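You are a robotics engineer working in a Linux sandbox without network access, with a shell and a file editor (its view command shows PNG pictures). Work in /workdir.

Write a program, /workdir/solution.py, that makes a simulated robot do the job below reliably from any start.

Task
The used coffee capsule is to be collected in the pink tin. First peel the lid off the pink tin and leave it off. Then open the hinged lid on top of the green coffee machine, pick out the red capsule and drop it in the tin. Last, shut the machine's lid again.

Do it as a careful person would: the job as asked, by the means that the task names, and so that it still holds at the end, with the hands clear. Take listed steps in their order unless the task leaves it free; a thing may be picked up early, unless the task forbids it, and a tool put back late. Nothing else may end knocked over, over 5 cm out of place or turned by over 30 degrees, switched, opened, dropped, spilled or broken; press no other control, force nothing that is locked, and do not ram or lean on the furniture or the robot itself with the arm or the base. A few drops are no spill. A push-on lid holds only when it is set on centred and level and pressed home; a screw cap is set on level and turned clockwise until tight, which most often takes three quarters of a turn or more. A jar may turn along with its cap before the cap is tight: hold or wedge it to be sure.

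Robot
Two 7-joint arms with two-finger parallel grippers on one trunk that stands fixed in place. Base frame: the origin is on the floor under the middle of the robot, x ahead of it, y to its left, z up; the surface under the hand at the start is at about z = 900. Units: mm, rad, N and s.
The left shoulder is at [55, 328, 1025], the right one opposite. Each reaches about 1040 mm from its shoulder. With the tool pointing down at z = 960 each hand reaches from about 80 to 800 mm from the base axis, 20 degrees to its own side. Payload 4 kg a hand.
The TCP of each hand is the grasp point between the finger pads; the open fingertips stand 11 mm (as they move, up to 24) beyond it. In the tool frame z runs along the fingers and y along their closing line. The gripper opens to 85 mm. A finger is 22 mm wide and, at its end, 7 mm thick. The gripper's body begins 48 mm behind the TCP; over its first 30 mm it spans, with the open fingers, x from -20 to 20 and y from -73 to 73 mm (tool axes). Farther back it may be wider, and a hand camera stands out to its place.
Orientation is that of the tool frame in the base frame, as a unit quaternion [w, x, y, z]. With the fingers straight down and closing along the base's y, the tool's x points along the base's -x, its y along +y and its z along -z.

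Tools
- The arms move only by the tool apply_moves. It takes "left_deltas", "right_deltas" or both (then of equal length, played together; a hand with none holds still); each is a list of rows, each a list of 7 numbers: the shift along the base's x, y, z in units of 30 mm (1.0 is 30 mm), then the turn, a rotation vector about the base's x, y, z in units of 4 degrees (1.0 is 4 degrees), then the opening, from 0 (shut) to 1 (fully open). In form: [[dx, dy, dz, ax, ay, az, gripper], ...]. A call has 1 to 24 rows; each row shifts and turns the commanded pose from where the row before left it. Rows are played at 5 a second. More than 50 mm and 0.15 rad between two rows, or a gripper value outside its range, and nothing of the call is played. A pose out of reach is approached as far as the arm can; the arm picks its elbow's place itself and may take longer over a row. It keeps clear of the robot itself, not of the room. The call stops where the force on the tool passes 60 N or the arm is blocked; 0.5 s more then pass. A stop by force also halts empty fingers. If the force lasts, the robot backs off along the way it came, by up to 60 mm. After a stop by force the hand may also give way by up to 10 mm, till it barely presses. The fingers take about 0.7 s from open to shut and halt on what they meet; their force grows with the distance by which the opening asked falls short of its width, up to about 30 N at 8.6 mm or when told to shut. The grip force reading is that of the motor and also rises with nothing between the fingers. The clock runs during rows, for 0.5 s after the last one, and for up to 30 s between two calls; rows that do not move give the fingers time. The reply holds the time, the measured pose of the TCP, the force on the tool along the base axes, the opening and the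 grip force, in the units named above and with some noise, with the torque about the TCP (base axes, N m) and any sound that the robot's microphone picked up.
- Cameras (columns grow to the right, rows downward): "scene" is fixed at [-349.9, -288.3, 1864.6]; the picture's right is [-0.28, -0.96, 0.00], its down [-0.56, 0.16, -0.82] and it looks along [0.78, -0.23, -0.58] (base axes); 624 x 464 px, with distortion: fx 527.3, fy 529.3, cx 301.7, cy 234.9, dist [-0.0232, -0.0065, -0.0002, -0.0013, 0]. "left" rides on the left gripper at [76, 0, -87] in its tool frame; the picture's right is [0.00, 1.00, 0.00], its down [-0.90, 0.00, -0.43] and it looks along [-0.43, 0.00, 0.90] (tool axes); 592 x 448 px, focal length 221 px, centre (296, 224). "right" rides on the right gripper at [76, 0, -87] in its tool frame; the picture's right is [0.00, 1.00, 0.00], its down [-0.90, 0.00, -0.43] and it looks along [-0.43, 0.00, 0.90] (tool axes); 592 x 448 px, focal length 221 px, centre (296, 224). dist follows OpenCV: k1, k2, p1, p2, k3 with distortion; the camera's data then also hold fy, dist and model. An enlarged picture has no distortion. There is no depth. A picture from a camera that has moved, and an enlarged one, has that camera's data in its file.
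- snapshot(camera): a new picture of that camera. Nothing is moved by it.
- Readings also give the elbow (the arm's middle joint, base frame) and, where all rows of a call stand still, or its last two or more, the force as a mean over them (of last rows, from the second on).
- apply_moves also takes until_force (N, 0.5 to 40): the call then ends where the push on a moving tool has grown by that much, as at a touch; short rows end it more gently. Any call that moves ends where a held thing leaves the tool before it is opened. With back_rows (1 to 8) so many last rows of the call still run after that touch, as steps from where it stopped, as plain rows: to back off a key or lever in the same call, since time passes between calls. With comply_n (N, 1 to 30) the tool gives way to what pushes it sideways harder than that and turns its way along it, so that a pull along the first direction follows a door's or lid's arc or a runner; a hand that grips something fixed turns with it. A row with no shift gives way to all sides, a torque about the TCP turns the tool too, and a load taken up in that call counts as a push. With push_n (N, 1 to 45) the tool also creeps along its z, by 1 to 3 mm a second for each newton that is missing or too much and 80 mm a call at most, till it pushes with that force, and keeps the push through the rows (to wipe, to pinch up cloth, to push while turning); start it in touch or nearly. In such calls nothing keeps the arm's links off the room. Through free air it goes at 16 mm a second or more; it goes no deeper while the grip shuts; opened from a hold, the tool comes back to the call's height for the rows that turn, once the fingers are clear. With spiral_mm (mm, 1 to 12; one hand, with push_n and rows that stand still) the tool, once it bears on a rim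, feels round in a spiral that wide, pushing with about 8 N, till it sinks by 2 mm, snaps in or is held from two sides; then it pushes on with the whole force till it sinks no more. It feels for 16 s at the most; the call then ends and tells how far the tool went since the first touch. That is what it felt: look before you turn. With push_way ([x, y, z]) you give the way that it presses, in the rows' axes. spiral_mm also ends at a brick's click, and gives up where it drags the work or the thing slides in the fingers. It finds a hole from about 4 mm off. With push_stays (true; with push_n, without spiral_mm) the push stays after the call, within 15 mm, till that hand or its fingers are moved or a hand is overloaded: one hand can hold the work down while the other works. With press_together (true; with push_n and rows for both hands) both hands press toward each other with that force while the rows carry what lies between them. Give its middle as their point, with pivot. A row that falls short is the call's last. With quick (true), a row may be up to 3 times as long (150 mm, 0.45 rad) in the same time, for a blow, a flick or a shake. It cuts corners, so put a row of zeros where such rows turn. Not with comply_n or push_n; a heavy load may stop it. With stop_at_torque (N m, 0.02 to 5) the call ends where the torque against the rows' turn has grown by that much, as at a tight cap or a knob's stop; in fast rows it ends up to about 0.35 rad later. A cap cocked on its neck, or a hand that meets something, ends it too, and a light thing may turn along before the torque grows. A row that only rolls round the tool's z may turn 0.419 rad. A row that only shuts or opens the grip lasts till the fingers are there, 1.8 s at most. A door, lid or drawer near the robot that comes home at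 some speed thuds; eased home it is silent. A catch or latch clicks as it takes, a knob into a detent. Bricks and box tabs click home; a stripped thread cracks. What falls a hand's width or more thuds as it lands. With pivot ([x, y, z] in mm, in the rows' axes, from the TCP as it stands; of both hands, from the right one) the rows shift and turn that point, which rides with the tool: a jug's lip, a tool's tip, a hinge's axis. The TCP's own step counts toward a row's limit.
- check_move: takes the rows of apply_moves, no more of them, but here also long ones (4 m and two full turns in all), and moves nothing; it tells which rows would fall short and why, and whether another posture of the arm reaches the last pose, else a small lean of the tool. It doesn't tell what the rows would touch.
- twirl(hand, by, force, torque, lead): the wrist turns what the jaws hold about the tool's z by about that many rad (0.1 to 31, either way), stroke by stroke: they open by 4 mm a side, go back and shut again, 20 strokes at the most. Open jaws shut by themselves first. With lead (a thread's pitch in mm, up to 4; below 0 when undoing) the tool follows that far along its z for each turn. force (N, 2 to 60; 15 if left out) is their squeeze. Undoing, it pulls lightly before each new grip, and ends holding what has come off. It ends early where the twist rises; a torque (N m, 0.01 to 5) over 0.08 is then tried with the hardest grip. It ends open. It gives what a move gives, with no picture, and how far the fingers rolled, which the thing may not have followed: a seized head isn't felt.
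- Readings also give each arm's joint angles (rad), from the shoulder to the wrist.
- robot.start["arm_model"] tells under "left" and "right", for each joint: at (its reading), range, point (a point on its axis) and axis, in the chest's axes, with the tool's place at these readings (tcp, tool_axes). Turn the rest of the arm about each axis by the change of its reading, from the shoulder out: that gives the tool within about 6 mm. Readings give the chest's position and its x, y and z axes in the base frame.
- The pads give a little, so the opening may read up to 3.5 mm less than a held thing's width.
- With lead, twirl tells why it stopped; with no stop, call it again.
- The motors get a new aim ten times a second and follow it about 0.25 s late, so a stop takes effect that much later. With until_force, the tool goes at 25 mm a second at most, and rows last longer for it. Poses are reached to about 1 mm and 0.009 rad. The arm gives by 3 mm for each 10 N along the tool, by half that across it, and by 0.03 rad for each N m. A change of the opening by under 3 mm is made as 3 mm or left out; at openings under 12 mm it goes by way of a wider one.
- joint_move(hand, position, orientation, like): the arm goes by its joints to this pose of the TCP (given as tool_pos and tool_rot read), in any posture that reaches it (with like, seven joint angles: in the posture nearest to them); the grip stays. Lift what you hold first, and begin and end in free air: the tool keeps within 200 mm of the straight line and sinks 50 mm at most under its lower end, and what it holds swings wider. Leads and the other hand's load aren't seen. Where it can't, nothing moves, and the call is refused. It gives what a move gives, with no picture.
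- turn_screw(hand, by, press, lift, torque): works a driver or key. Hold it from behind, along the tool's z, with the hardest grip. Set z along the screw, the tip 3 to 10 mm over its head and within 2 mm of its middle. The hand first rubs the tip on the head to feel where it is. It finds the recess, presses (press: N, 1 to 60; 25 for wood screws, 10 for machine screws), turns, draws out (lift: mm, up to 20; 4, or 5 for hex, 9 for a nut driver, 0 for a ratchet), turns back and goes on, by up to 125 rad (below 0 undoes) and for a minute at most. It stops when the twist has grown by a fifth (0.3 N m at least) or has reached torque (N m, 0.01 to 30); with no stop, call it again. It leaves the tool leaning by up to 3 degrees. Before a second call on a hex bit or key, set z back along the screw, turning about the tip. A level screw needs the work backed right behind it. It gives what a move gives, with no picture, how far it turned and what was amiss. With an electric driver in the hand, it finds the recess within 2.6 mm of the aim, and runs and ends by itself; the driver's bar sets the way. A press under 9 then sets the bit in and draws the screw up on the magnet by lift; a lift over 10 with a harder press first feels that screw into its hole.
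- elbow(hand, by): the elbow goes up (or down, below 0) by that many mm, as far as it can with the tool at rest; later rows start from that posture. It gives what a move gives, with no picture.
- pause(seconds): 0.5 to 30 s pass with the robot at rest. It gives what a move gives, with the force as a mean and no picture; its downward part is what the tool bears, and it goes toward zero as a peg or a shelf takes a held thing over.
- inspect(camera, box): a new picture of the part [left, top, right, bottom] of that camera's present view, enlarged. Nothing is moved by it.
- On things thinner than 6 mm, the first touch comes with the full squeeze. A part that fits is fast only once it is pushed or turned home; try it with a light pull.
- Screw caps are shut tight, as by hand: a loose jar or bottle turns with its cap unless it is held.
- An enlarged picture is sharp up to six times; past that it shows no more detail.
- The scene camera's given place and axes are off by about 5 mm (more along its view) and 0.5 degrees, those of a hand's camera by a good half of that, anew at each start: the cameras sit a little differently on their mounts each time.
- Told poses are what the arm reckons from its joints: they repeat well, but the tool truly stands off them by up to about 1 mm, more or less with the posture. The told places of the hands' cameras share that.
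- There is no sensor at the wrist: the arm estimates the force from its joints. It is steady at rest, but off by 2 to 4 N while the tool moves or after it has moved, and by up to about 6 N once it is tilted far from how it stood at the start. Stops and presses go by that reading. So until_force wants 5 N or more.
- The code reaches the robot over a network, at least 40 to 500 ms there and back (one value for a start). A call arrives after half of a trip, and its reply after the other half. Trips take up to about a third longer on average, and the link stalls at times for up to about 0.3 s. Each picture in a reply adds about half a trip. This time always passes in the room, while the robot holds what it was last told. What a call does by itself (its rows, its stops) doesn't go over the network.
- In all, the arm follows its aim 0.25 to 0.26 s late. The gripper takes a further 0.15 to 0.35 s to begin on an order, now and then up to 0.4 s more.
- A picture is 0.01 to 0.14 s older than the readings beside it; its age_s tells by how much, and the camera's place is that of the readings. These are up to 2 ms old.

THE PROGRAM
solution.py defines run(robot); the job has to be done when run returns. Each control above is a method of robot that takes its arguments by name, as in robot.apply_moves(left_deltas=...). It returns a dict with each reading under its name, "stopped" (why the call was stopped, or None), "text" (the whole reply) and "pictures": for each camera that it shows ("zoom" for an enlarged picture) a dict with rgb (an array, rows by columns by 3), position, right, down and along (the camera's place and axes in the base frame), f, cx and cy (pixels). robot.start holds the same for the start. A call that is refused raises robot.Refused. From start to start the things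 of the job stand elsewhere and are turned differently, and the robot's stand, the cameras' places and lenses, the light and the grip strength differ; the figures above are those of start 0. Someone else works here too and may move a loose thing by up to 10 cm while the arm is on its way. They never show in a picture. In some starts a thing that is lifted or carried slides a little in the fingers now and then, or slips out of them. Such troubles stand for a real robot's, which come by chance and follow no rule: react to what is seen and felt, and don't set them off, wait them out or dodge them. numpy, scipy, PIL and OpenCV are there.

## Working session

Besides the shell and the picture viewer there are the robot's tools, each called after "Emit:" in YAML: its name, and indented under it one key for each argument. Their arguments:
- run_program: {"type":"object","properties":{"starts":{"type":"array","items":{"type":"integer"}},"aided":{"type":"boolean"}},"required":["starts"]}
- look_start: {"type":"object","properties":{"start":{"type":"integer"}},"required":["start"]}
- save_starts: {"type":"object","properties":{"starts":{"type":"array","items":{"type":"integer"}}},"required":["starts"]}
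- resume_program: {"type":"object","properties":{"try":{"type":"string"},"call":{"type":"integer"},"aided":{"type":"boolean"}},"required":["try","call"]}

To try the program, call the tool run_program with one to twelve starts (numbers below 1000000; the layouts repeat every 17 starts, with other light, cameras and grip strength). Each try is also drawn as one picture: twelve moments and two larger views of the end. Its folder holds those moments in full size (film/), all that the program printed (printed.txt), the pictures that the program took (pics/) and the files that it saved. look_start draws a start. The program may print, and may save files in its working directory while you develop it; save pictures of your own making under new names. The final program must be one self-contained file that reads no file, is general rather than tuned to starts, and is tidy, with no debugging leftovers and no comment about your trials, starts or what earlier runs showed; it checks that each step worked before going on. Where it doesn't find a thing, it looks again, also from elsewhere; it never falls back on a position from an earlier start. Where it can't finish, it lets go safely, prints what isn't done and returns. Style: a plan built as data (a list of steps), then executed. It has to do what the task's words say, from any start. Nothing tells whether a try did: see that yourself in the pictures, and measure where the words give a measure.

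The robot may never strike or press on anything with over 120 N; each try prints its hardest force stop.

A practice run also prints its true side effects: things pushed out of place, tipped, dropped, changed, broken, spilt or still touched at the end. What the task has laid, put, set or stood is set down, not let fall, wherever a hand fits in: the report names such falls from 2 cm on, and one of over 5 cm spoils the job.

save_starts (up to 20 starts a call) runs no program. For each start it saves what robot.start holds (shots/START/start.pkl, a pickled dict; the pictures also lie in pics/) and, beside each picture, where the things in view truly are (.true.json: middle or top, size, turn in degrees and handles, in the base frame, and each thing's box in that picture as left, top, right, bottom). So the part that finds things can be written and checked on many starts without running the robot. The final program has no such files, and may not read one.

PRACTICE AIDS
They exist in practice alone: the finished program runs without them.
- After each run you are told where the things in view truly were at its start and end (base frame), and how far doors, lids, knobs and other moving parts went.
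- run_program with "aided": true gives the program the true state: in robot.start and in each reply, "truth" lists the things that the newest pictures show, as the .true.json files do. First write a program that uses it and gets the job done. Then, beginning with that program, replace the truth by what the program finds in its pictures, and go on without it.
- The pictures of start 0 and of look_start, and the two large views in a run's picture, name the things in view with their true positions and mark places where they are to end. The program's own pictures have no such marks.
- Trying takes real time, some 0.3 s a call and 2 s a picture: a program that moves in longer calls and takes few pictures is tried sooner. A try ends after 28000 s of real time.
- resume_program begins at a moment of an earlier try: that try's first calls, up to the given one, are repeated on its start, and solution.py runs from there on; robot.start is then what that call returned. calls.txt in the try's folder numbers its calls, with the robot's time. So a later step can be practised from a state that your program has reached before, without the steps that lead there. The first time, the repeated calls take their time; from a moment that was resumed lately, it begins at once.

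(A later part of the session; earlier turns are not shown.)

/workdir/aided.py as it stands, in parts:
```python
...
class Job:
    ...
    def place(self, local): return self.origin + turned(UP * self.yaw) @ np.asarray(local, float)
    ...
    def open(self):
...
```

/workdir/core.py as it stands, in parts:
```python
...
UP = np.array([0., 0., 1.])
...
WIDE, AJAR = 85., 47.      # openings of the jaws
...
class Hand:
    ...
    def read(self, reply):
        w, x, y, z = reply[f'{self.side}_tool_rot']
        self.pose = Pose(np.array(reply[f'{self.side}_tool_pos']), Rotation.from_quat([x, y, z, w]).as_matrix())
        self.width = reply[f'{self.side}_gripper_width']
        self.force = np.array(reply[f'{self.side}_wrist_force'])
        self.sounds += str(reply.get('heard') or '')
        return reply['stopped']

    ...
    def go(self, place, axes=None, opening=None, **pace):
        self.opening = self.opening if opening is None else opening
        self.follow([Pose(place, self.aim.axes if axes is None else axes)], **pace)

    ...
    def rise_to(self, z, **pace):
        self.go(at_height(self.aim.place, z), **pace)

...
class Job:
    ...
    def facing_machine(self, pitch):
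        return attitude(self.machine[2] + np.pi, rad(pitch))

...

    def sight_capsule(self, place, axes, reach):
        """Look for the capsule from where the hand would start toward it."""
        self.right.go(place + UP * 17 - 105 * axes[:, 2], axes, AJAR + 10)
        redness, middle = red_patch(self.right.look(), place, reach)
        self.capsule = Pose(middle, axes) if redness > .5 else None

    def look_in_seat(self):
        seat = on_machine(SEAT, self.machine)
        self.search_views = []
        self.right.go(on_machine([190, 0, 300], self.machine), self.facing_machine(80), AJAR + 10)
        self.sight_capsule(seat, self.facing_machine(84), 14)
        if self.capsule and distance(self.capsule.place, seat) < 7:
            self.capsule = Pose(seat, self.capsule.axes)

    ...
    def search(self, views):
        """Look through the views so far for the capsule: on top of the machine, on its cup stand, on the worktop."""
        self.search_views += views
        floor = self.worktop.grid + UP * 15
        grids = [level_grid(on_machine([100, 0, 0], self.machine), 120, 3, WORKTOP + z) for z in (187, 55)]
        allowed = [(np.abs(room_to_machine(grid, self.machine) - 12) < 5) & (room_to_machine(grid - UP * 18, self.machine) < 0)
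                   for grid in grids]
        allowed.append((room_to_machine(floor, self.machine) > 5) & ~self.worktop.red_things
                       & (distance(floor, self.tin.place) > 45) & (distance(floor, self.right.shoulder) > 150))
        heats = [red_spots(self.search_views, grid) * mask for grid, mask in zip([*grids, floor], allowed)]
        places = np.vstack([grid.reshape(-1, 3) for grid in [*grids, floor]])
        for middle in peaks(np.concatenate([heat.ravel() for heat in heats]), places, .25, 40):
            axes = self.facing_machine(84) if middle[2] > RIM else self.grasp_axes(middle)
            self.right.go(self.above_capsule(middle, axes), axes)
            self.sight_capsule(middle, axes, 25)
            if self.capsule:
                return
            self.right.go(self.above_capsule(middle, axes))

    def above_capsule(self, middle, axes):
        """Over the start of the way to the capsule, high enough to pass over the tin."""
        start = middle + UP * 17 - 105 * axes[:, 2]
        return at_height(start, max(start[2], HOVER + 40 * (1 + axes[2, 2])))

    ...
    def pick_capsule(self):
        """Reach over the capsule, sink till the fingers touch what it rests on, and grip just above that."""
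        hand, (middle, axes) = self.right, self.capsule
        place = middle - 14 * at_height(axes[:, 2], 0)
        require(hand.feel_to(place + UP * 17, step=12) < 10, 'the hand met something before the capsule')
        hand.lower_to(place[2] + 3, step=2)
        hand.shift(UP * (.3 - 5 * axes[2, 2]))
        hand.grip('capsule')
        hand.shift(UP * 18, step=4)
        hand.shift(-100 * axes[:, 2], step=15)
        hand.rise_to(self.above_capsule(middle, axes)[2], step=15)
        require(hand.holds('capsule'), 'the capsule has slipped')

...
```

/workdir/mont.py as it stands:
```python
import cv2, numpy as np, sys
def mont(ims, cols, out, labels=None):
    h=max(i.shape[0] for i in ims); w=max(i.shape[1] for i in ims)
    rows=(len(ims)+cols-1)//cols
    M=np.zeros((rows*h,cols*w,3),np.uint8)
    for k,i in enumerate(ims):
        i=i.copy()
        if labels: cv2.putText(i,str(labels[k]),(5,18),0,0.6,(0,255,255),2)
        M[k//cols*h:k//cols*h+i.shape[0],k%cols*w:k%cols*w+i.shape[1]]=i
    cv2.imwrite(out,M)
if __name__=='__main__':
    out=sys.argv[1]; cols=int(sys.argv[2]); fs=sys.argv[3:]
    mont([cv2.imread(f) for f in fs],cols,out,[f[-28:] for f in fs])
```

```bash
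cd /workdir && for s in 18 20 19 21; do echo == $s; awk '/STEP find the capsule/{f=1} f' runs/020_start$s/log.txt | cut -c1-260 | head -24; done
```

```text
== 18
STEP find the capsule
  67 r 118.4 [ 638.7 -489.8 1201.4] F [ 2.1  1.3 -0.3] w 56.8 q [-2.1 -0.8 -1.5  1.9  0.6  0.  -1.4] el [ 203.  -57. 1311.]  
  68 r 119.8 [ 664.3 -516.4 1115.9] F [-0.9  2.3 -0.1] w 56.8 q [-2.3 -1.2 -1.5  1.9  0.4 -0.2 -1.6] el [ 297.  -22. 1188.]  
  look 14 sight_capsule [('tea tin', [273.0, -635.0, 956.0], 93.0, 0), ('lid', [89.0, -609.0, 909.0], 91.0, 0), (' coffee capsule', [737.0, -593.0, 1085.0], -90.0, 0), ('capsule lid', [763.0, -621.0, 1194.0], 94.6, None)]
  cpu 0.0 tin (array([ 272.9, -635.2]), np.float64(2.8)) side 270 machine (array([ 770. , -627.7]), array([133.4,  91.9])) glow 0.31
STEP pick the capsule
  70 r 124.2 [ 726.4 -582.  1104.4] F [1.2 2.2 0.6] w 56.8 q [-2.5 -1.2 -1.6  1.8  0.4 -0.3 -1.6] el [ 366.  -84. 1177.]  
  71 r 126.3 [ 726.5 -581.5 1090.1] F [0.3 1.4 1.3] w 56.8 q [-2.5 -1.2 -1.6  1.8  0.4 -0.3 -1.6] el [ 371.  -81. 1162.]  
  72 r 127.1 [ 726.5 -581.6 1090.9] F [0.2 1.3 0.6] w 56.8 q [-2.5 -1.2 -1.6  1.8  0.4 -0.3 -1.6] el [ 370.  -81. 1163.]  
  73 r 128.7 [ 726.6 -581.7 1090.8] F [ 0.3  1.8 -1. ] w 54.1 q [-2.5 -1.2 -1.6  1.8  0.4 -0.3 -1.6] el [ 371.  -80. 1159.]  
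  cpu 0.0 tin (array([ 272.9, -635.2]), np.float64(2.8)) side 270 machine (array([ 770. , -627.7]), array([133.4,  91.9])) glow 0.31
PRINT Could not pick the capsule: the right jaws read 54.1 mm on the capsule
  74 r 129.9 [ 726.6 -581.7 1090.8] F [ 0.4  2.6 -0.7] w 78.9 q [-2.5 -1.2 -1.6  1.8  0.4 -0.3 -1.6] el [ 372.  -81. 1159.]  
  75 r 130.6 [ 726.6 -581.7 1090.8] F [ 0.6  2.5 -0.6] w 78.9 q [-2.5 -1.2 -1.6  1.8  0.4 -0.3 -1.6] el [ 372.  -81. 1159.]  
  76 r 132.4 [ 664.7 -516.6 1100.8] F [ 1.1 -0.2  0.4] w 78.9 q [-2.3 -1.2 -1.5  2.   0.4 -0.3 -1.6] el [ 304.  -18. 1169.]  
  77 r 133.1 [ 665.  -516.9 1100.7] F [ 0.9 -0.5  0.3] w 78.9 q [-2.3 -1.2 -1.5  2.   0.4 -0.3 -1.6] el [ 304.  -19. 1169.]  
  78 r 137.0 [ 360.7 -421.9 1189.8] F [ 2.  -0.2 -0.7] w 78.9 q [-0.6 -0.2 -0.2  1.7 -0.1  1.4  0.1] el [ -29. -278. 1433.]  
  79 r 138.5 [ 361.2 -421.3 1190.5] F [0.6 1.3 0.3] w 78.9 q [-0.3 -0.2 -0.   1.7  0.   1.4 -0. ] el [ -38. -305. 1433.]  
STEP find the capsule
  80 r 142.6 [ 638.5 -490.7 1199.5] F [ 1.   2.8 -0.1] w 57.5 q [-0.3  0.3 -0.7  1.9  1.8  1.2 -2.1] el [ 188. -382. 1422.]  
  81 r 144.0 [ 663.3 -516.2 1114. ] F [-0.1  1.5  0.3] w 57.5 q [-0.3  0.6 -0.6  2.   2.1  1.3 -2.4] el [ 273. -403. 1381.]  
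  look 15 sight_capsule [('tea tin', [273.0, -635.0, 956.0], 93.0, 0), ('lid', [89.0, -609.0, 909.0], 91.0, 0), (' coffee capsule', [737.0, -593.0, 1085.0], -90.0, 0), ('capsule lid', [763.0, -621.0, 1194.0], 94.6, None)]
  cpu 0.0 tin (array([ 272.9, -635.2]), np.float64(2.8)) side 270 machine (array([ 770. , -627.7]), array([133.4,  91.9])) glow 0.31
STEP pick the capsule
== 20
STEP find the capsule
  68 r 119.5 [ 690.6 -441.  1200.7] F [ 1.1  0.9 -2.3] w 57.6 q [-2.1 -1.  -1.5  1.7 -0.2  0.2 -0.8] el [ 232.  -28. 1263.]  
  69 r 121.6 [ 716.7 -466.7 1114.7] F [ 0.6  1.5 -2.9] w 57.6 q [-2.2 -1.2 -1.6  1.7 -0.3  0.  -0.9] el [ 291.  -16. 1183.]  
  look 14 sight_capsule [('tea tin', [181.0, -526.0, 956.0], 122.0, 0), ('lid', [296.0, -649.0, 909.0], 150.0, 0), (' coffee capsule', [787.0, -543.0, 1085.0], -90.0, 0), ('capsule lid', [813.0, -571.0, 1194.0], 94.6, None)]
  cpu 0.0 tin (array([ 181.2, -528.8]), np.float64(31.8)) side 180 machine (array([ 821.5, -580.1]), array([-227.1,   91.6])) glow 0.0
STEP pick the capsule
  71 r 126.7 [ 777.7 -533.3 1104.1] F [ 0.6  2.3 -2.5] w 57.6 q [-2.5 -1.2 -1.7  1.6 -0.3 -0.  -0.9] el [ 359.  -77. 1179.]  
  72 r 128.9 [ 777.6 -533.8 1089.1] F [-0.5  2.3 -1.7] w 57.6 q [-2.5 -1.2 -1.7  1.6 -0.3 -0.  -0.9] el [ 363.  -75. 1168.]  
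  73 r 129.7 [ 777.8 -533.7 1090.3] F [-0.5  2.3 -2.1] w 57.6 q [-2.5 -1.2 -1.7  1.6 -0.3 -0.  -0.9] el [ 362.  -75. 1169.]  
  74 r 132.1 [ 778.3 -533.7 1090.4] F [ 1.9  2.3 -1.7] w 53.5 q [-2.5 -1.2 -1.7  1.6 -0.3 -0.1 -0.9] el [ 362.  -76. 1171.]  
  cpu 0.0 tin (array([ 181.2, -528.8]), np.float64(31.8)) side 180 machine (array([ 821.5, -580.1]), array([-227.1,   91.6])) glow 0.0
PRINT Could not pick the capsule: the right jaws read 53.5 mm on the capsule
  75 r 133.8 [ 778.3 -533.7 1090.5] F [-0.1  3.1 -2.1] w 77.5 q [-2.5 -1.2 -1.7  1.6 -0.3 -0.1 -0.9] el [ 362.  -77. 1172.]  
  76 r 134.7 [ 778.3 -533.7 1090.3] F [-0.2  3.  -2. ] w 77.5 q [-2.5 -1.2 -1.7  1.6 -0.3 -0.1 -0.9] el [ 362.  -76. 1172.]  
  77 r 137.4 [ 716.6 -467.7 1099.6] F [ 0.1  1.4 -2.5] w 77.5 q [-2.2 -1.2 -1.6  1.8 -0.3 -0.  -0.9] el [ 295.  -14. 1172.]  
  78 r 138.2 [ 716.5 -467.8 1099.4] F [ 0.1  1.3 -2.3] w 77.5 q [-2.2 -1.2 -1.6  1.8 -0.3 -0.  -0.9] el [ 295.  -14. 1172.]  
  79 r 141.4 [ 360.  -394.5 1188.3] F [ 0.7  2.1 -1.2] w 77.5 q [-0.9 -0.3 -0.4  1.7 -0.2  1.4  0.3] el [ -21. -230. 1426.]  
  80 r 144.1 [ 360.9 -396.1 1189.9] F [-0.6  1.8 -0.6] w 77.5 q [-0.2 -0.3  0.   1.7 -0.   1.4  0. ] el [ -48. -313. 1431.]  
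STEP find the capsule
  81 r 148.2 [ 692.  -442.3 1199.9] F [-0.9  1.9 -3.3] w 57.6 q [-0.   0.4 -0.4  1.7  1.8  1.2 -2.1] el [ 239. -345. 1406.]  
  82 r 149.6 [ 715.9 -468.4 1115.1] F [-0.8  2.2 -3. ] w 57.6 q [-0.   0.6 -0.4  1.8  2.   1.3 -2.3] el [ 305. -347. 1366.]  
  look 15 sight_capsule [('tea tin', [181.0, -526.0, 956.0], 122.0, 0), ('lid', [296.0, -649.0, 909.0], 150.0, 0), (' coffee capsule', [787.0, -543.0, 1085.0], -90.0, 0), ('capsule lid', [813.0, -571.0, 1194.0], 94.6, None)]
  cpu 0.0 tin (array([ 181.2, -528.8]), np.float64(31.8)) side 180 machine (array([ 821.5, -580.1]), array([-227.1,   91.6])) glow 0.0
STEP pick the capsule
== 19
STEP find the capsule
  55 r 107.2 [ 691.7 -436.7 1199.9] F [ 0.8 -3.1 -1.3] w 57.6 q [-2.1 -1.  -1.5  1.7 -0.3  0.2 -0.7] el [ 233.  -24. 1257.]  
  56 r 109.3 [ 717.4 -463.3 1114.6] F [ 0.5 -4.1 -0.9] w 57.6 q [-2.2 -1.2 -1.6  1.7 -0.4  0.  -0.8] el [ 289.  -16. 1187.]  
  look 14 sight_capsule [('tea tin', [253.0, -440.0, 956.0], -97.0, 0), ('lid', [413.0, -485.0, 909.0], -97.0, 0), (' coffee capsule', [787.0, -543.0, 1085.0], -90.0, 0), ('capsule lid', [813.0, -571.0, 1194.0], 94.7, None)]
  cpu 0.0 tin (array([ 254. , -439.2]), np.float64(-6.2)) side 270 machine (array([ 822.8, -575.6]), array([-226.2,   91.9])) glow 0.0
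STEP pick the capsule
  58 r 113.7 [ 779.3 -528.5 1103.3] F [ 1.  -3.3 -1. ] w 57.6 q [-2.5 -1.2 -1.7  1.6 -0.4 -0.  -0.8] el [ 357.  -77. 1184.]  
  59 r 115.7 [ 779.3 -528.5 1098.7] F [ 0.4 -3.8 -0.2] w 57.6 q [-2.5 -1.2 -1.7  1.6 -0.4 -0.  -0.8] el [ 358.  -75. 1178.] stopped in row 7 (right hand): the force on the tool changed by as much as was asked; the commanded pose now lies on the row's line, as 
  60 r 117.3 [ 779.1 -528.4 1098.7] F [ 0.5 -4.  -0.6] w 57.6 q [-2.5 -1.2 -1.7  1.6 -0.4 -0.  -0.8] el [ 359.  -74. 1175.] stopped in row 5 (right hand): the force on the tool changed by as much as was asked; the commanded pose now lies on the row's line, as 
  61 r 118.0 [ 779.1 -528.3 1098.8] F [ 0.3 -3.7 -0.6] w 57.6 q [-2.5 -1.2 -1.7  1.6 -0.4 -0.  -0.8] el [ 358.  -75. 1179.]  
  62 r 119.4 [ 778.8 -529.4 1099.6] F [-3.3 -3.5 -0.4] w 25.9 q [-2.5 -1.2 -1.7  1.6 -0.4 -0.  -0.8] el [ 358.  -76. 1179.]  
  63 r 121.2 [ 779.9 -527.9 1117.3] F [ 0.7 -3.5 -1.8] w 0.0 q [-2.5 -1.1 -1.7  1.6 -0.4 -0.  -0.8] el [ 354.  -78. 1191.] stopped in row 5 (right hand): the held thing left the tool; the commanded pose is now the measured one 
  cpu 0.0 tin (array([ 254. , -439.2]), np.float64(-6.2)) side 270 machine (array([ 822.8, -575.6]), array([-226.2,   91.9])) glow 0.0
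PRINT Could not pick the capsule: stopped in row 5 (right hand): the held thing left the tool; the commanded pose is now the measured one
  64 r 122.3 [ 779.8 -528.1 1117.2] F [ 0.6 -3.4 -1.7] w 24.0 q [-2.5 -1.1 -1.7  1.6 -0.4 -0.  -0.8] el [ 354.  -78. 1191.]  
  65 r 123.1 [ 779.8 -528.1 1117.2] F [ 0.6 -3.4 -1.7] w 24.0 q [-2.5 -1.1 -1.7  1.6 -0.4 -0.  -0.8] el [ 354.  -78. 1191.]  
  66 r 125.8 [ 717.8 -463.8 1126.4] F [ 1.2 -4.3 -2.3] w 24.0 q [-2.2 -1.1 -1.6  1.7 -0.4  0.  -0.8] el [ 287.  -18. 1194.]  
  67 r 126.5 [ 717.9 -463.7 1126.5] F [ 1.2 -4.4 -2.3] w 24.0 q [-2.2 -1.1 -1.6  1.7 -0.4  0.  -0.8] el [ 287.  -18. 1194.]  
  68 r 129.7 [ 368.4 -392.4 1189.3] F [ 0.6 -1.8 -0.8] w 24.0 q [-1.  -0.3 -0.5  1.7 -0.2  1.4  0.3] el [ -14. -233. 1427.]  
  69 r 132.6 [ 368.3 -391.4 1190. ] F [-0.4 -1.5  0.2] w 24.0 q [-0.2 -0.2  0.   1.7  0.   1.4 -0. ] el [ -42. -318. 1433.]  
STEP find the capsule
  70 r 136.5 [ 690.9 -439.1 1200. ] F [-0.1 -4.3 -1.1] w 56.9 q [ 0.   0.4 -0.3  1.7  1.8  1.2 -2.1] el [ 231. -330. 1409.]  
  71 r 137.9 [ 716.4 -464.8 1114.2] F [ 0.2 -3.5 -2.2] w 56.9 q [ 0.   0.6 -0.2  1.8  2.   1.2 -2.4] el [ 300. -329. 1371.]  
  look 15 sight_capsule [('tea tin', [253.0, -440.0, 956.0], -97.0, 0), ('lid', [413.0, -485.0, 909.0], -97.0, 0), (' coffee capsule', [785.0, -543.0, 1085.0], -87.0, 0), ('capsule lid', [813.0, -571.0, 1194.0], 94.6, None)]
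== 21
STEP find the capsule
  68 r 148.3 [ 214.1 -835.  1200.2] F [ 0.9 -0.7  1.5] w 57.6 q [-1.3  0.  -0.4  2.2  2.   0.8 -2.3] el [  57. -342. 1445.]  
  69 r 149.9 [ 212.8 -872.3 1115.4] F [ 0.9 -1.7  1.4] w 57.6 q [-1.3  0.4 -0.4  2.3  2.4  1.2 -2.7] el [  89. -473. 1420.]  
  look 14 sight_capsule [('tea tin', [-10.0, -724.0, 956.0], 9.0, 0), ('lid', [268.0, -689.0, 909.0], -22.0, 0), (' coffee capsule', [208.0, -975.0, 1085.0], -135.0, 0), ('capsule lid', [207.0, -1014.0, 1194.0], 94.4, None)]
  cpu 0.0 tin (array([  -9.4, -723.1]), np.float64(9.0)) side 270 machine (array([  208.7, -1024.2]), array([88.8, 92.2])) glow 0.17
STEP pick the capsule
  71 r 155.1 [ 211.  -962.  1103.3] F [0.3 0.1 0.5] w 57.6 q [-1.4  0.5 -0.4  2.1  2.5  1.1 -2.7] el [  88. -529. 1394.]  
  72 r 157.4 [ 210.9 -961.9 1098.8] F [ 0.8 -1.3  2.5] w 57.6 q [-1.4  0.5 -0.4  2.1  2.5  1.1 -2.7] el [  89. -534. 1392.] stopped in row 7 (right hand): the force on the tool changed by as much as was asked; the commanded pose now lies on the row's line, as 
  73 r 159.2 [ 210.9 -961.9 1098.8] F [ 0.7 -1.4  2.9] w 57.6 q [-1.4  0.5 -0.4  2.1  2.5  1.1 -2.7] el [  90. -536. 1391.] stopped in row 5 (right hand): the force on the tool changed by as much as was asked; the commanded pose now lies on the row's line, as 
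  74 r 160.3 [ 210.9 -961.9 1098.9] F [ 0.7 -1.4  2.7] w 57.6 q [-1.4  0.5 -0.4  2.1  2.5  1.1 -2.7] el [  90. -536. 1391.]  
  75 r 162.4 [ 210.9 -961.7 1099.5] F [-2.3 -0.2  3.5] w 25.7 q [-1.4  0.5 -0.4  2.1  2.5  1.1 -2.7] el [  88. -534. 1392.]  
  76 r 164.1 [ 211.1 -962.2 1117.4] F [ 1.  -1.3  0.4] w 25.7 q [-1.4  0.5 -0.4  2.1  2.5  1.  -2.6] el [  85. -518. 1401.]  
  77 r 166.3 [ 213.3 -862.6 1127.8] F [-0.3 -2.3  0.4] w 25.7 q [-1.3  0.3 -0.4  2.3  2.4  1.1 -2.7] el [  85. -453. 1426.]  
  78 r 167.3 [ 213.7 -862.7 1114.4] F [-0.7 -1.1  1.2] w 25.7 q [-1.3  0.4 -0.4  2.3  2.4  1.2 -2.7] el [  91. -469. 1421.]  
  cpu 0.0 tin (array([  -9.4, -723.1]), np.float64(9.0)) side 270 machine (array([  208.7, -1024.2]), array([88.8, 92.2])) glow 0.17
STEP drop the capsule in the tin
  79 r 171.6 [   0.5 -680.4 1074.8] F [ 0.2 -0.3  1.1] w 25.7 q [-1.  -0.2  0.6  2.   0.2  1.  -0.2] el [  17. -270. 1439.]  
  look 15 sight_tin [('tea tin', [-10.0, -724.0, 956.0], 9.0, 0), ('lid', [268.0, -689.0, 909.0], -22.0, 0), (' coffee capsule', [1.0, -674.0, 1056.0], -166.0, 64), ('capsule lid', [207.0, -1014.0, 1194.0], 94.4, None)]
  81 r 174.9 [  -8.8 -727.8 1050.7] F [ 1.2 -0.1 -0.6] w 25.7 q [-1.2  0.3  0.7  1.6 -0.2  1.4  0.2] el [  95. -439. 1430.]  
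  82 r 177.3 [  -9.5 -727.5 1012.4] F [ 0.2  0.1 -0.1] w 25.7 q [-1.2  0.3  0.7  1.7 -0.2  1.2  0.2] el [  98. -452. 1426.]  
  83 r 178.7 [  -9.5 -727.6 1012.6] F [ 0.2  0.1 -0.1] w 37.9 q [-1.2  0.3  0.7  1.7 -0.2  1.2  0.2] el [  98. -451. 1426.]  
  84 r 181.0 [  -8.6 -728.9 1049.6] F [ 0.6  0.4 -0.7] w 37.9 q [-1.2  0.3  0.7  1.6 -0.2  1.4  0.2] el [  95. -441. 1429.]  
  cpu 0.6 tin (array([  -9.5, -723.4]), np.float64(9.4)) side 270 machine (array([  208.7, -1024.2]), array([88.8, 92.2])) glow 0.22
STEP see that the capsule is in the tin
```

```bash
cd /workdir && cat dv.py | head -60; ls runs/020_start19 runs/020_start19/pics | head -60; cat runs/020_start19/calls.txt | sed -n 55,70p | cut -c1-300
```

```text
import pickle,glob,numpy as np,cv2,re
from mont import mont
def runs(pat='01[4-9]'):
    for f in sorted(glob.glob(f'/workdir/runs/{pat}_start*/data.pkl')):
        yield f.split('/')[-2],pickle.load(open(f,'rb'))
def views(tag,pat='01[4-9]'):
    for n,D in runs(pat):
        for d in D:
            if d['tag'] in (tag if isinstance(tag,(list,tuple)) else [tag]): yield n,d,D
def sheet(tag,out,cols=4,scale=.75,pat='01[4-9]',crop=None):
    ims=[];lb=[]
    for n,d,_ in views(tag,pat):
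        im=d['pic']['rgb'][:,:,::-1]
        if crop: im=im[crop[1]:crop[3],crop[0]:crop[2]]
        ims.append(cv2.resize(im,None,fx=scale,fy=scale,interpolation=cv2.INTER_AREA if scale<1 else cv2.INTER_CUBIC)); lb.append(n[4:])
    mont(ims,cols,out,lb)
from vis import *
import os
np.set_printoptions(precision=2,suppress=True,linewidth=200)
_C={}
def allruns(pat='01[4-9]'):
    for n,D in runs(pat):
        V=[View(d['pic'],d['pose'],d['width']) for d in D if d['width']>84.5 and d['tag'] in('survey','sweep','overview','machine_high','tin_mid','lid_down','dropped','to_shut')][:7]
        o,s=camera_offset(V)
        for d in D:
            if d['tag']!='left': d['view']=View(d['pic'],d['pose'],d['width'],o)
        yield n,D,o
def tintruth(d,name='tea tin'):
    t=d['truth'][name]; return np.array([*t['centre'][:2],rad(t['yaw'])])
def err(p,t,v):
    e=at_height(p-t,0); x=unit(at_height(v.pose[1][:,0],0)); return np.array([e@x,e@v.pose[1][:,1],np.degrees(wrap(p[2]-t[2],np.pi/2))])
def mtruth(d):
    m=d['truth']['capsule lid']; k=np.array(m['handles'][0],float); p=np.array(m['pivot'],float)
    y=rad(d['truth']['coffee machine']['yaw']-90) if 'coffee machine' in d['truth'] else bearing(k-p)
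    return np.array([p[0],p[1],y]),rad(m['now'])
runs/020_start19:
calls.txt
data.pkl
film
film.png
log.txt
pics
printed.txt
solution.py

runs/020_start19/pics:
000_left.json
000_left.png
000_right.json
000_right.png
000_scene.json
000_scene.png
003_right.json
003_right.png
005_right.json
005_right.png
008_right.json
008_right.png
010_right.json
010_right.png
012_right.json
012_right.png
014_right.json
014_right.png
017_right.json
017_right.png
019_right.json
019_right.png
022_right.json
022_right.png
024_right.json
024_right.png
048_right.json
048_right.png
055_right.json
055_right.png
058_right.json
058_right.png
060_right.json
060_right.png
073_right.json
073_right.png
092_right.json
092_right.png
104_right.json
104_right.png
111_right.json
111_right.png
114_right.json
114_right.png
124_right.json
124_right.png
55 107.2 s apply_moves
56 109.3 s apply_moves
57 109.5 s snapshot
58 113.7 s apply_moves
59 115.7 s apply_moves
60 117.3 s apply_moves
61 118.0 s apply_moves
62 119.4 s apply_moves
63 121.2 s apply_moves
64 122.3 s apply_moves
65 123.1 s apply_moves
66 125.8 s apply_moves
67 126.5 s apply_moves
68 129.7 s apply_moves
69 132.6 s joint_move
70 136.5 s apply_moves
```

```bash
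cd /workdir && cat > show.py <<'E'
import sys,pickle,cv2,numpy as np
from mont import mont
def load(run): return pickle.load(open(f'/workdir/runs/{run}/data.pkl','rb'))
def show(items,out,cols=3,scale=1.,crop=None):
    ims=[];lb=[]
    for run,i in items:
        d=load(run)[i]; im=d['pic']['rgb'][:,:,::-1]
        if crop: im=im[crop[1]:crop[3],crop[0]:crop[2]]
        ims.append(cv2.resize(im,None,fx=scale,fy=scale,interpolation=cv2.INTER_AREA if scale<1 else cv2.INTER_CUBIC)); lb.append(f'{run} {i} {d["fn"]}')
    mont(ims,cols,out,lb)
E
python -c "
from show import *
show([('020_start19',14),('020_start19',15),('020_start21',14),('020_start21',15)],'m.png',2,2.5,(176,150,416,350))"; sed -n '/STEP find the capsule/,$p' runs/020_start19/log.txt | cut -c1-200 | sed -n 22,50p
```

```text
  70 r 136.5 [ 690.9 -439.1 1200. ] F [-0.1 -4.3 -1.1] w 56.9 q [ 0.   0.4 -0.3  1.7  1.8  1.2 -2.1] el [ 231. -330. 1409.]  
  71 r 137.9 [ 716.4 -464.8 1114.2] F [ 0.2 -3.5 -2.2] w 56.9 q [ 0.   0.6 -0.2  1.8  2.   1.2 -2.4] el [ 300. -329. 1371.]  
  look 15 sight_capsule [('tea tin', [253.0, -440.0, 956.0], -97.0, 0), ('lid', [413.0, -485.0, 909.0], -97.0, 0), (' coffee capsule', [785.0, -543.0, 1085.0], -87.0, 0), ('capsule lid', [813.0, -571.
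  cpu 0.0 tin (array([ 254. , -439.2]), np.float64(-6.2)) side 270 machine (array([ 822.8, -575.6]), array([-226.2,   91.9])) glow 0.0
STEP pick the capsule
  73 r 143.0 [ 779.5 -529.9 1104. ] F [ 0.7 -2.4 -0.5] w 56.9 q [-0.1  0.7 -0.2  1.6  2.1  1.1 -2.3] el [ 334. -357. 1343.]  
  74 r 145.1 [ 779.8 -529.3 1099. ] F [ 0.9 -3.2 -0.3] w 56.9 q [-0.1  0.7 -0.2  1.6  2.1  1.1 -2.4] el [ 338. -356. 1340.] stopped in row 8 (right hand): the force on the tool changed by as much as w
  75 r 146.8 [ 779.7 -529.3 1098.9] F [ 0.9 -3.2 -1.1] w 56.9 q [-0.1  0.7 -0.2  1.6  2.1  1.1 -2.4] el [ 338. -356. 1339.] stopped in row 5 (right hand): the force on the tool changed by as much as w
  76 r 147.6 [ 779.8 -529.4 1099.1] F [ 0.8 -3.1 -1.6] w 56.9 q [-0.1  0.7 -0.2  1.6  2.1  1.1 -2.3] el [ 337. -357. 1340.]  
  77 r 149.1 [ 779.4 -530.2 1100.2] F [-1.3 -2.7  0.5] w 25.9 q [-0.1  0.7 -0.2  1.6  2.1  1.1 -2.3] el [ 337. -356. 1340.]  
  78 r 150.7 [ 779.4 -529.7 1117.5] F [ 0.5 -3.5 -0.8] w 25.9 q [-0.1  0.7 -0.2  1.6  2.   1.1 -2.3] el [ 328. -356. 1348.]  
  79 r 152.7 [ 710.4 -457.5 1127.3] F [ 1.2 -4.8  0.1] w 24.5 q [ 0.   0.6 -0.2  1.8  2.   1.2 -2.4] el [ 289. -325. 1378.]  
  80 r 153.4 [ 710.5 -457.3 1114.5] F [ 2.4 -4.3 -0.4] w 24.5 q [ 0.   0.6 -0.2  1.8  2.   1.2 -2.4] el [ 297. -324. 1372.]  
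  cpu 0.0 tin (array([ 254. , -439.2]), np.float64(-6.2)) side 270 machine (array([ 822.8, -575.6]), array([-226.2,   91.9])) glow 0.0
STEP drop the capsule in the tin
  81 r 158.7 [ 214.7 -416.5 1074.5] F [ 0.8 -2.2 -0.8] w 24.5 q [ 0.1 -0.7  0.2  2.2  0.3  1.3 -0.6] el [-192. -373. 1359.]  
  look 16 sight_tin [('tea tin', [253.0, -440.0, 956.0], -97.0, 0), ('lid', [413.0, -485.0, 909.0], -97.0, 0), (' coffee capsule', [206.0, -411.0, 1054.0], -95.0, 65), ('capsule lid', [813.0, -571.0, 
  83 r 161.6 [ 257.2 -440.3 1049.5] F [ 0.  -1.8 -0.4] w 24.5 q [ 0.3 -0.3  0.6  2.   0.1  1.3 -0.2] el [ -37. -363. 1433.]  
  84 r 163.7 [ 256.6 -440.4 1011.3] F [ 0.7 -1.5 -1. ] w 24.5 q [ 0.3 -0.2  0.6  2.1  0.1  1.2 -0.2] el [ -22. -358. 1436.]  
  85 r 164.8 [ 256.5 -440.4 1011.3] F [ 0.6 -1.4 -0.9] w 36.5 q [ 0.3 -0.2  0.6  2.1  0.1  1.2 -0.2] el [ -23. -359. 1436.]  
  86 r 166.3 [ 257.4 -440.2 1050.5] F [-0.1 -1.1 -0.7] w 36.5 q [ 0.3 -0.3  0.6  2.   0.2  1.3 -0.3] el [ -39. -366. 1432.]  
  cpu 0.7 tin (array([ 254. , -439.4]), np.float64(-6.2)) side 270 machine (array([ 822.8, -575.6]), array([-226.2,   91.9])) glow 0.0
STEP see that the capsule is in the tin
  87 r 167.7 [ 214.1 -415.5 1074.8] F [ 0.4 -2.4 -1.2] w 85.2 q [ 0.2 -0.7  0.2  2.2  0.3  1.3 -0.6] el [-192. -377. 1359.]  
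  look 17 sight_tin [('tea tin', [253.0, -440.0, 956.0], -97.0, 0), ('lid', [413.0, -485.0, 909.0], -97.0, 0), (' coffee capsule', [261.0, -427.0, 917.0], 175.0, 104), ('capsule lid', [813.0, -571.0, 
  cpu 0.6 tin (array([ 254.2, -439.4]), np.float64(-6.3)) side 270 machine (array([ 822.8, -575.6]), array([-226.2,   91.9])) glow 0.0
STEP look at the open machine
  89 r 172.3 [ 642.  -386.7 1220.4] F [ 1.2 -2.7 -0.7] w 85.2 q [ 0.1  0.3 -0.4  1.6  1.4  1.2 -1.7] el [ 181. -325. 1428.]  
  look 18 measure_machine [('tea tin', [253.0, -440.0, 956.0], -97.0, 0), ('lid', [413.0, -485.0, 909.0], -97.0, 0), (' coffee capsule', [261.0, -427.0, 917.0], 175.0, 104), ('capsule lid', [813.0, -5
```

View /workdir/m.png

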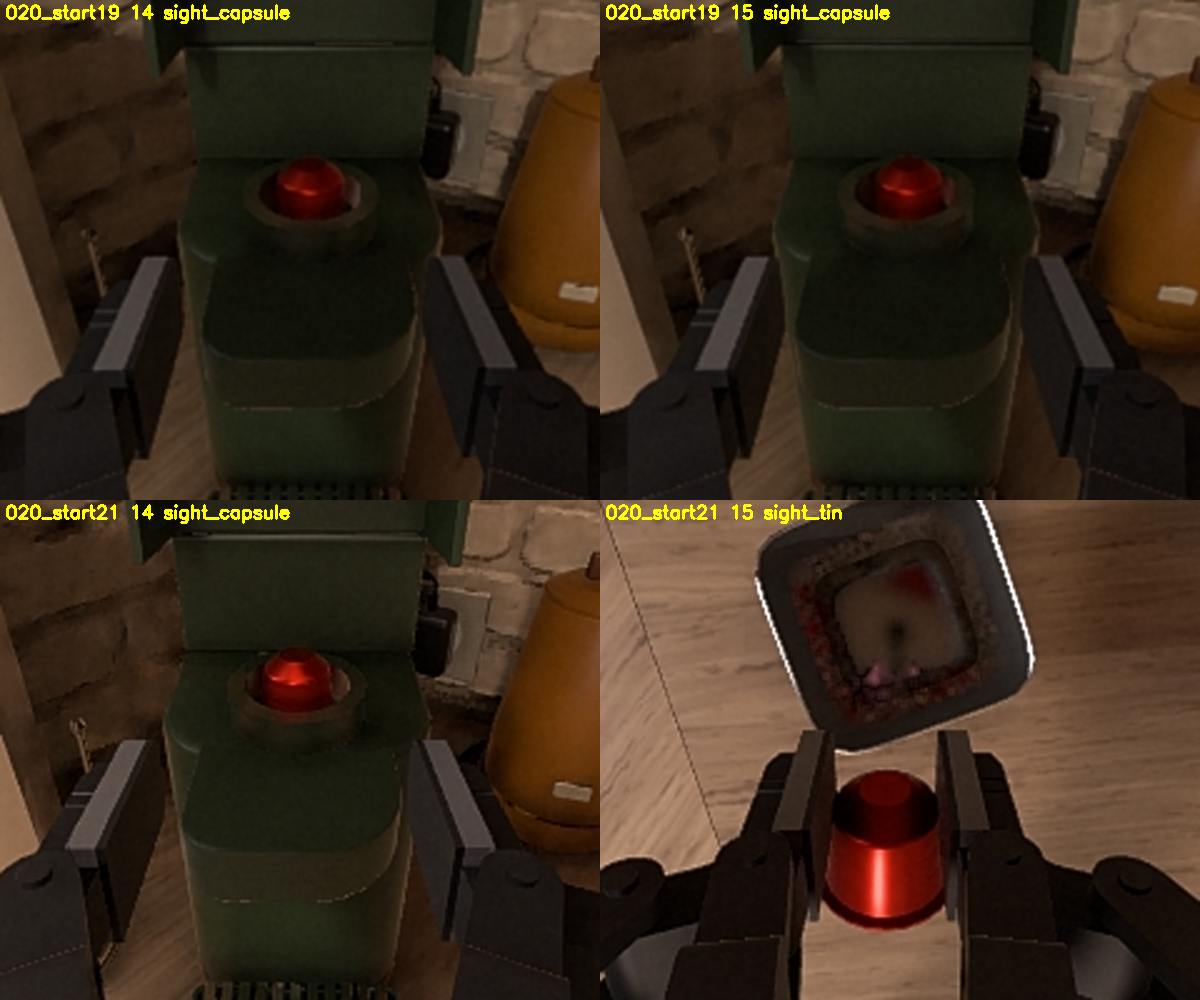

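```bash
cd /workdir && python - <<'E'
s=open('core.py').read()
s=s.replace('''    def sight_capsule(self, place, axes, reach):
        """Look for the capsule from where the hand would start toward it."""
        self.right.go(place + UP * 17 - 105 * axes[:, 2], axes, AJAR + 10)
''','''    def sight_capsule(self, place, axes, opening, reach):
        """Look for the capsule from where the hand would start toward it."""
        self.right.go(place + UP * 17 - 105 * axes[:, 2], axes, opening)
''')
s=s.replace('''    def look_in_seat(self):
        seat''','''    def look_in_seat(self):
        """The jaws stay narrower than the ring around the seat, so that they come down on top of it."""
        seat''')
s=s.replace("self.facing_machine(80), AJAR + 10)","self.facing_machine(80), AJAR)")
s=s.replace("self.sight_capsule(seat, self.facing_machine(84), 14)","self.sight_capsule(seat, self.facing_machine(84), AJAR, 14)")
s=s.replace("self.sight_capsule(middle, axes, 25)","self.sight_capsule(middle, axes, AJAR + 10, 25)")
s=s.replace("hand.rise_to(self.above_capsule(middle, axes)[2], step=15)","hand.rise_to(max(hand.aim.place[2], self.above_capsule(middle, axes)[2]), step=15)")
open('core.py','w').write(s)
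E
cat core.py shim.py > solution.py; python -c "import solution"
```

```text
(no output)
```

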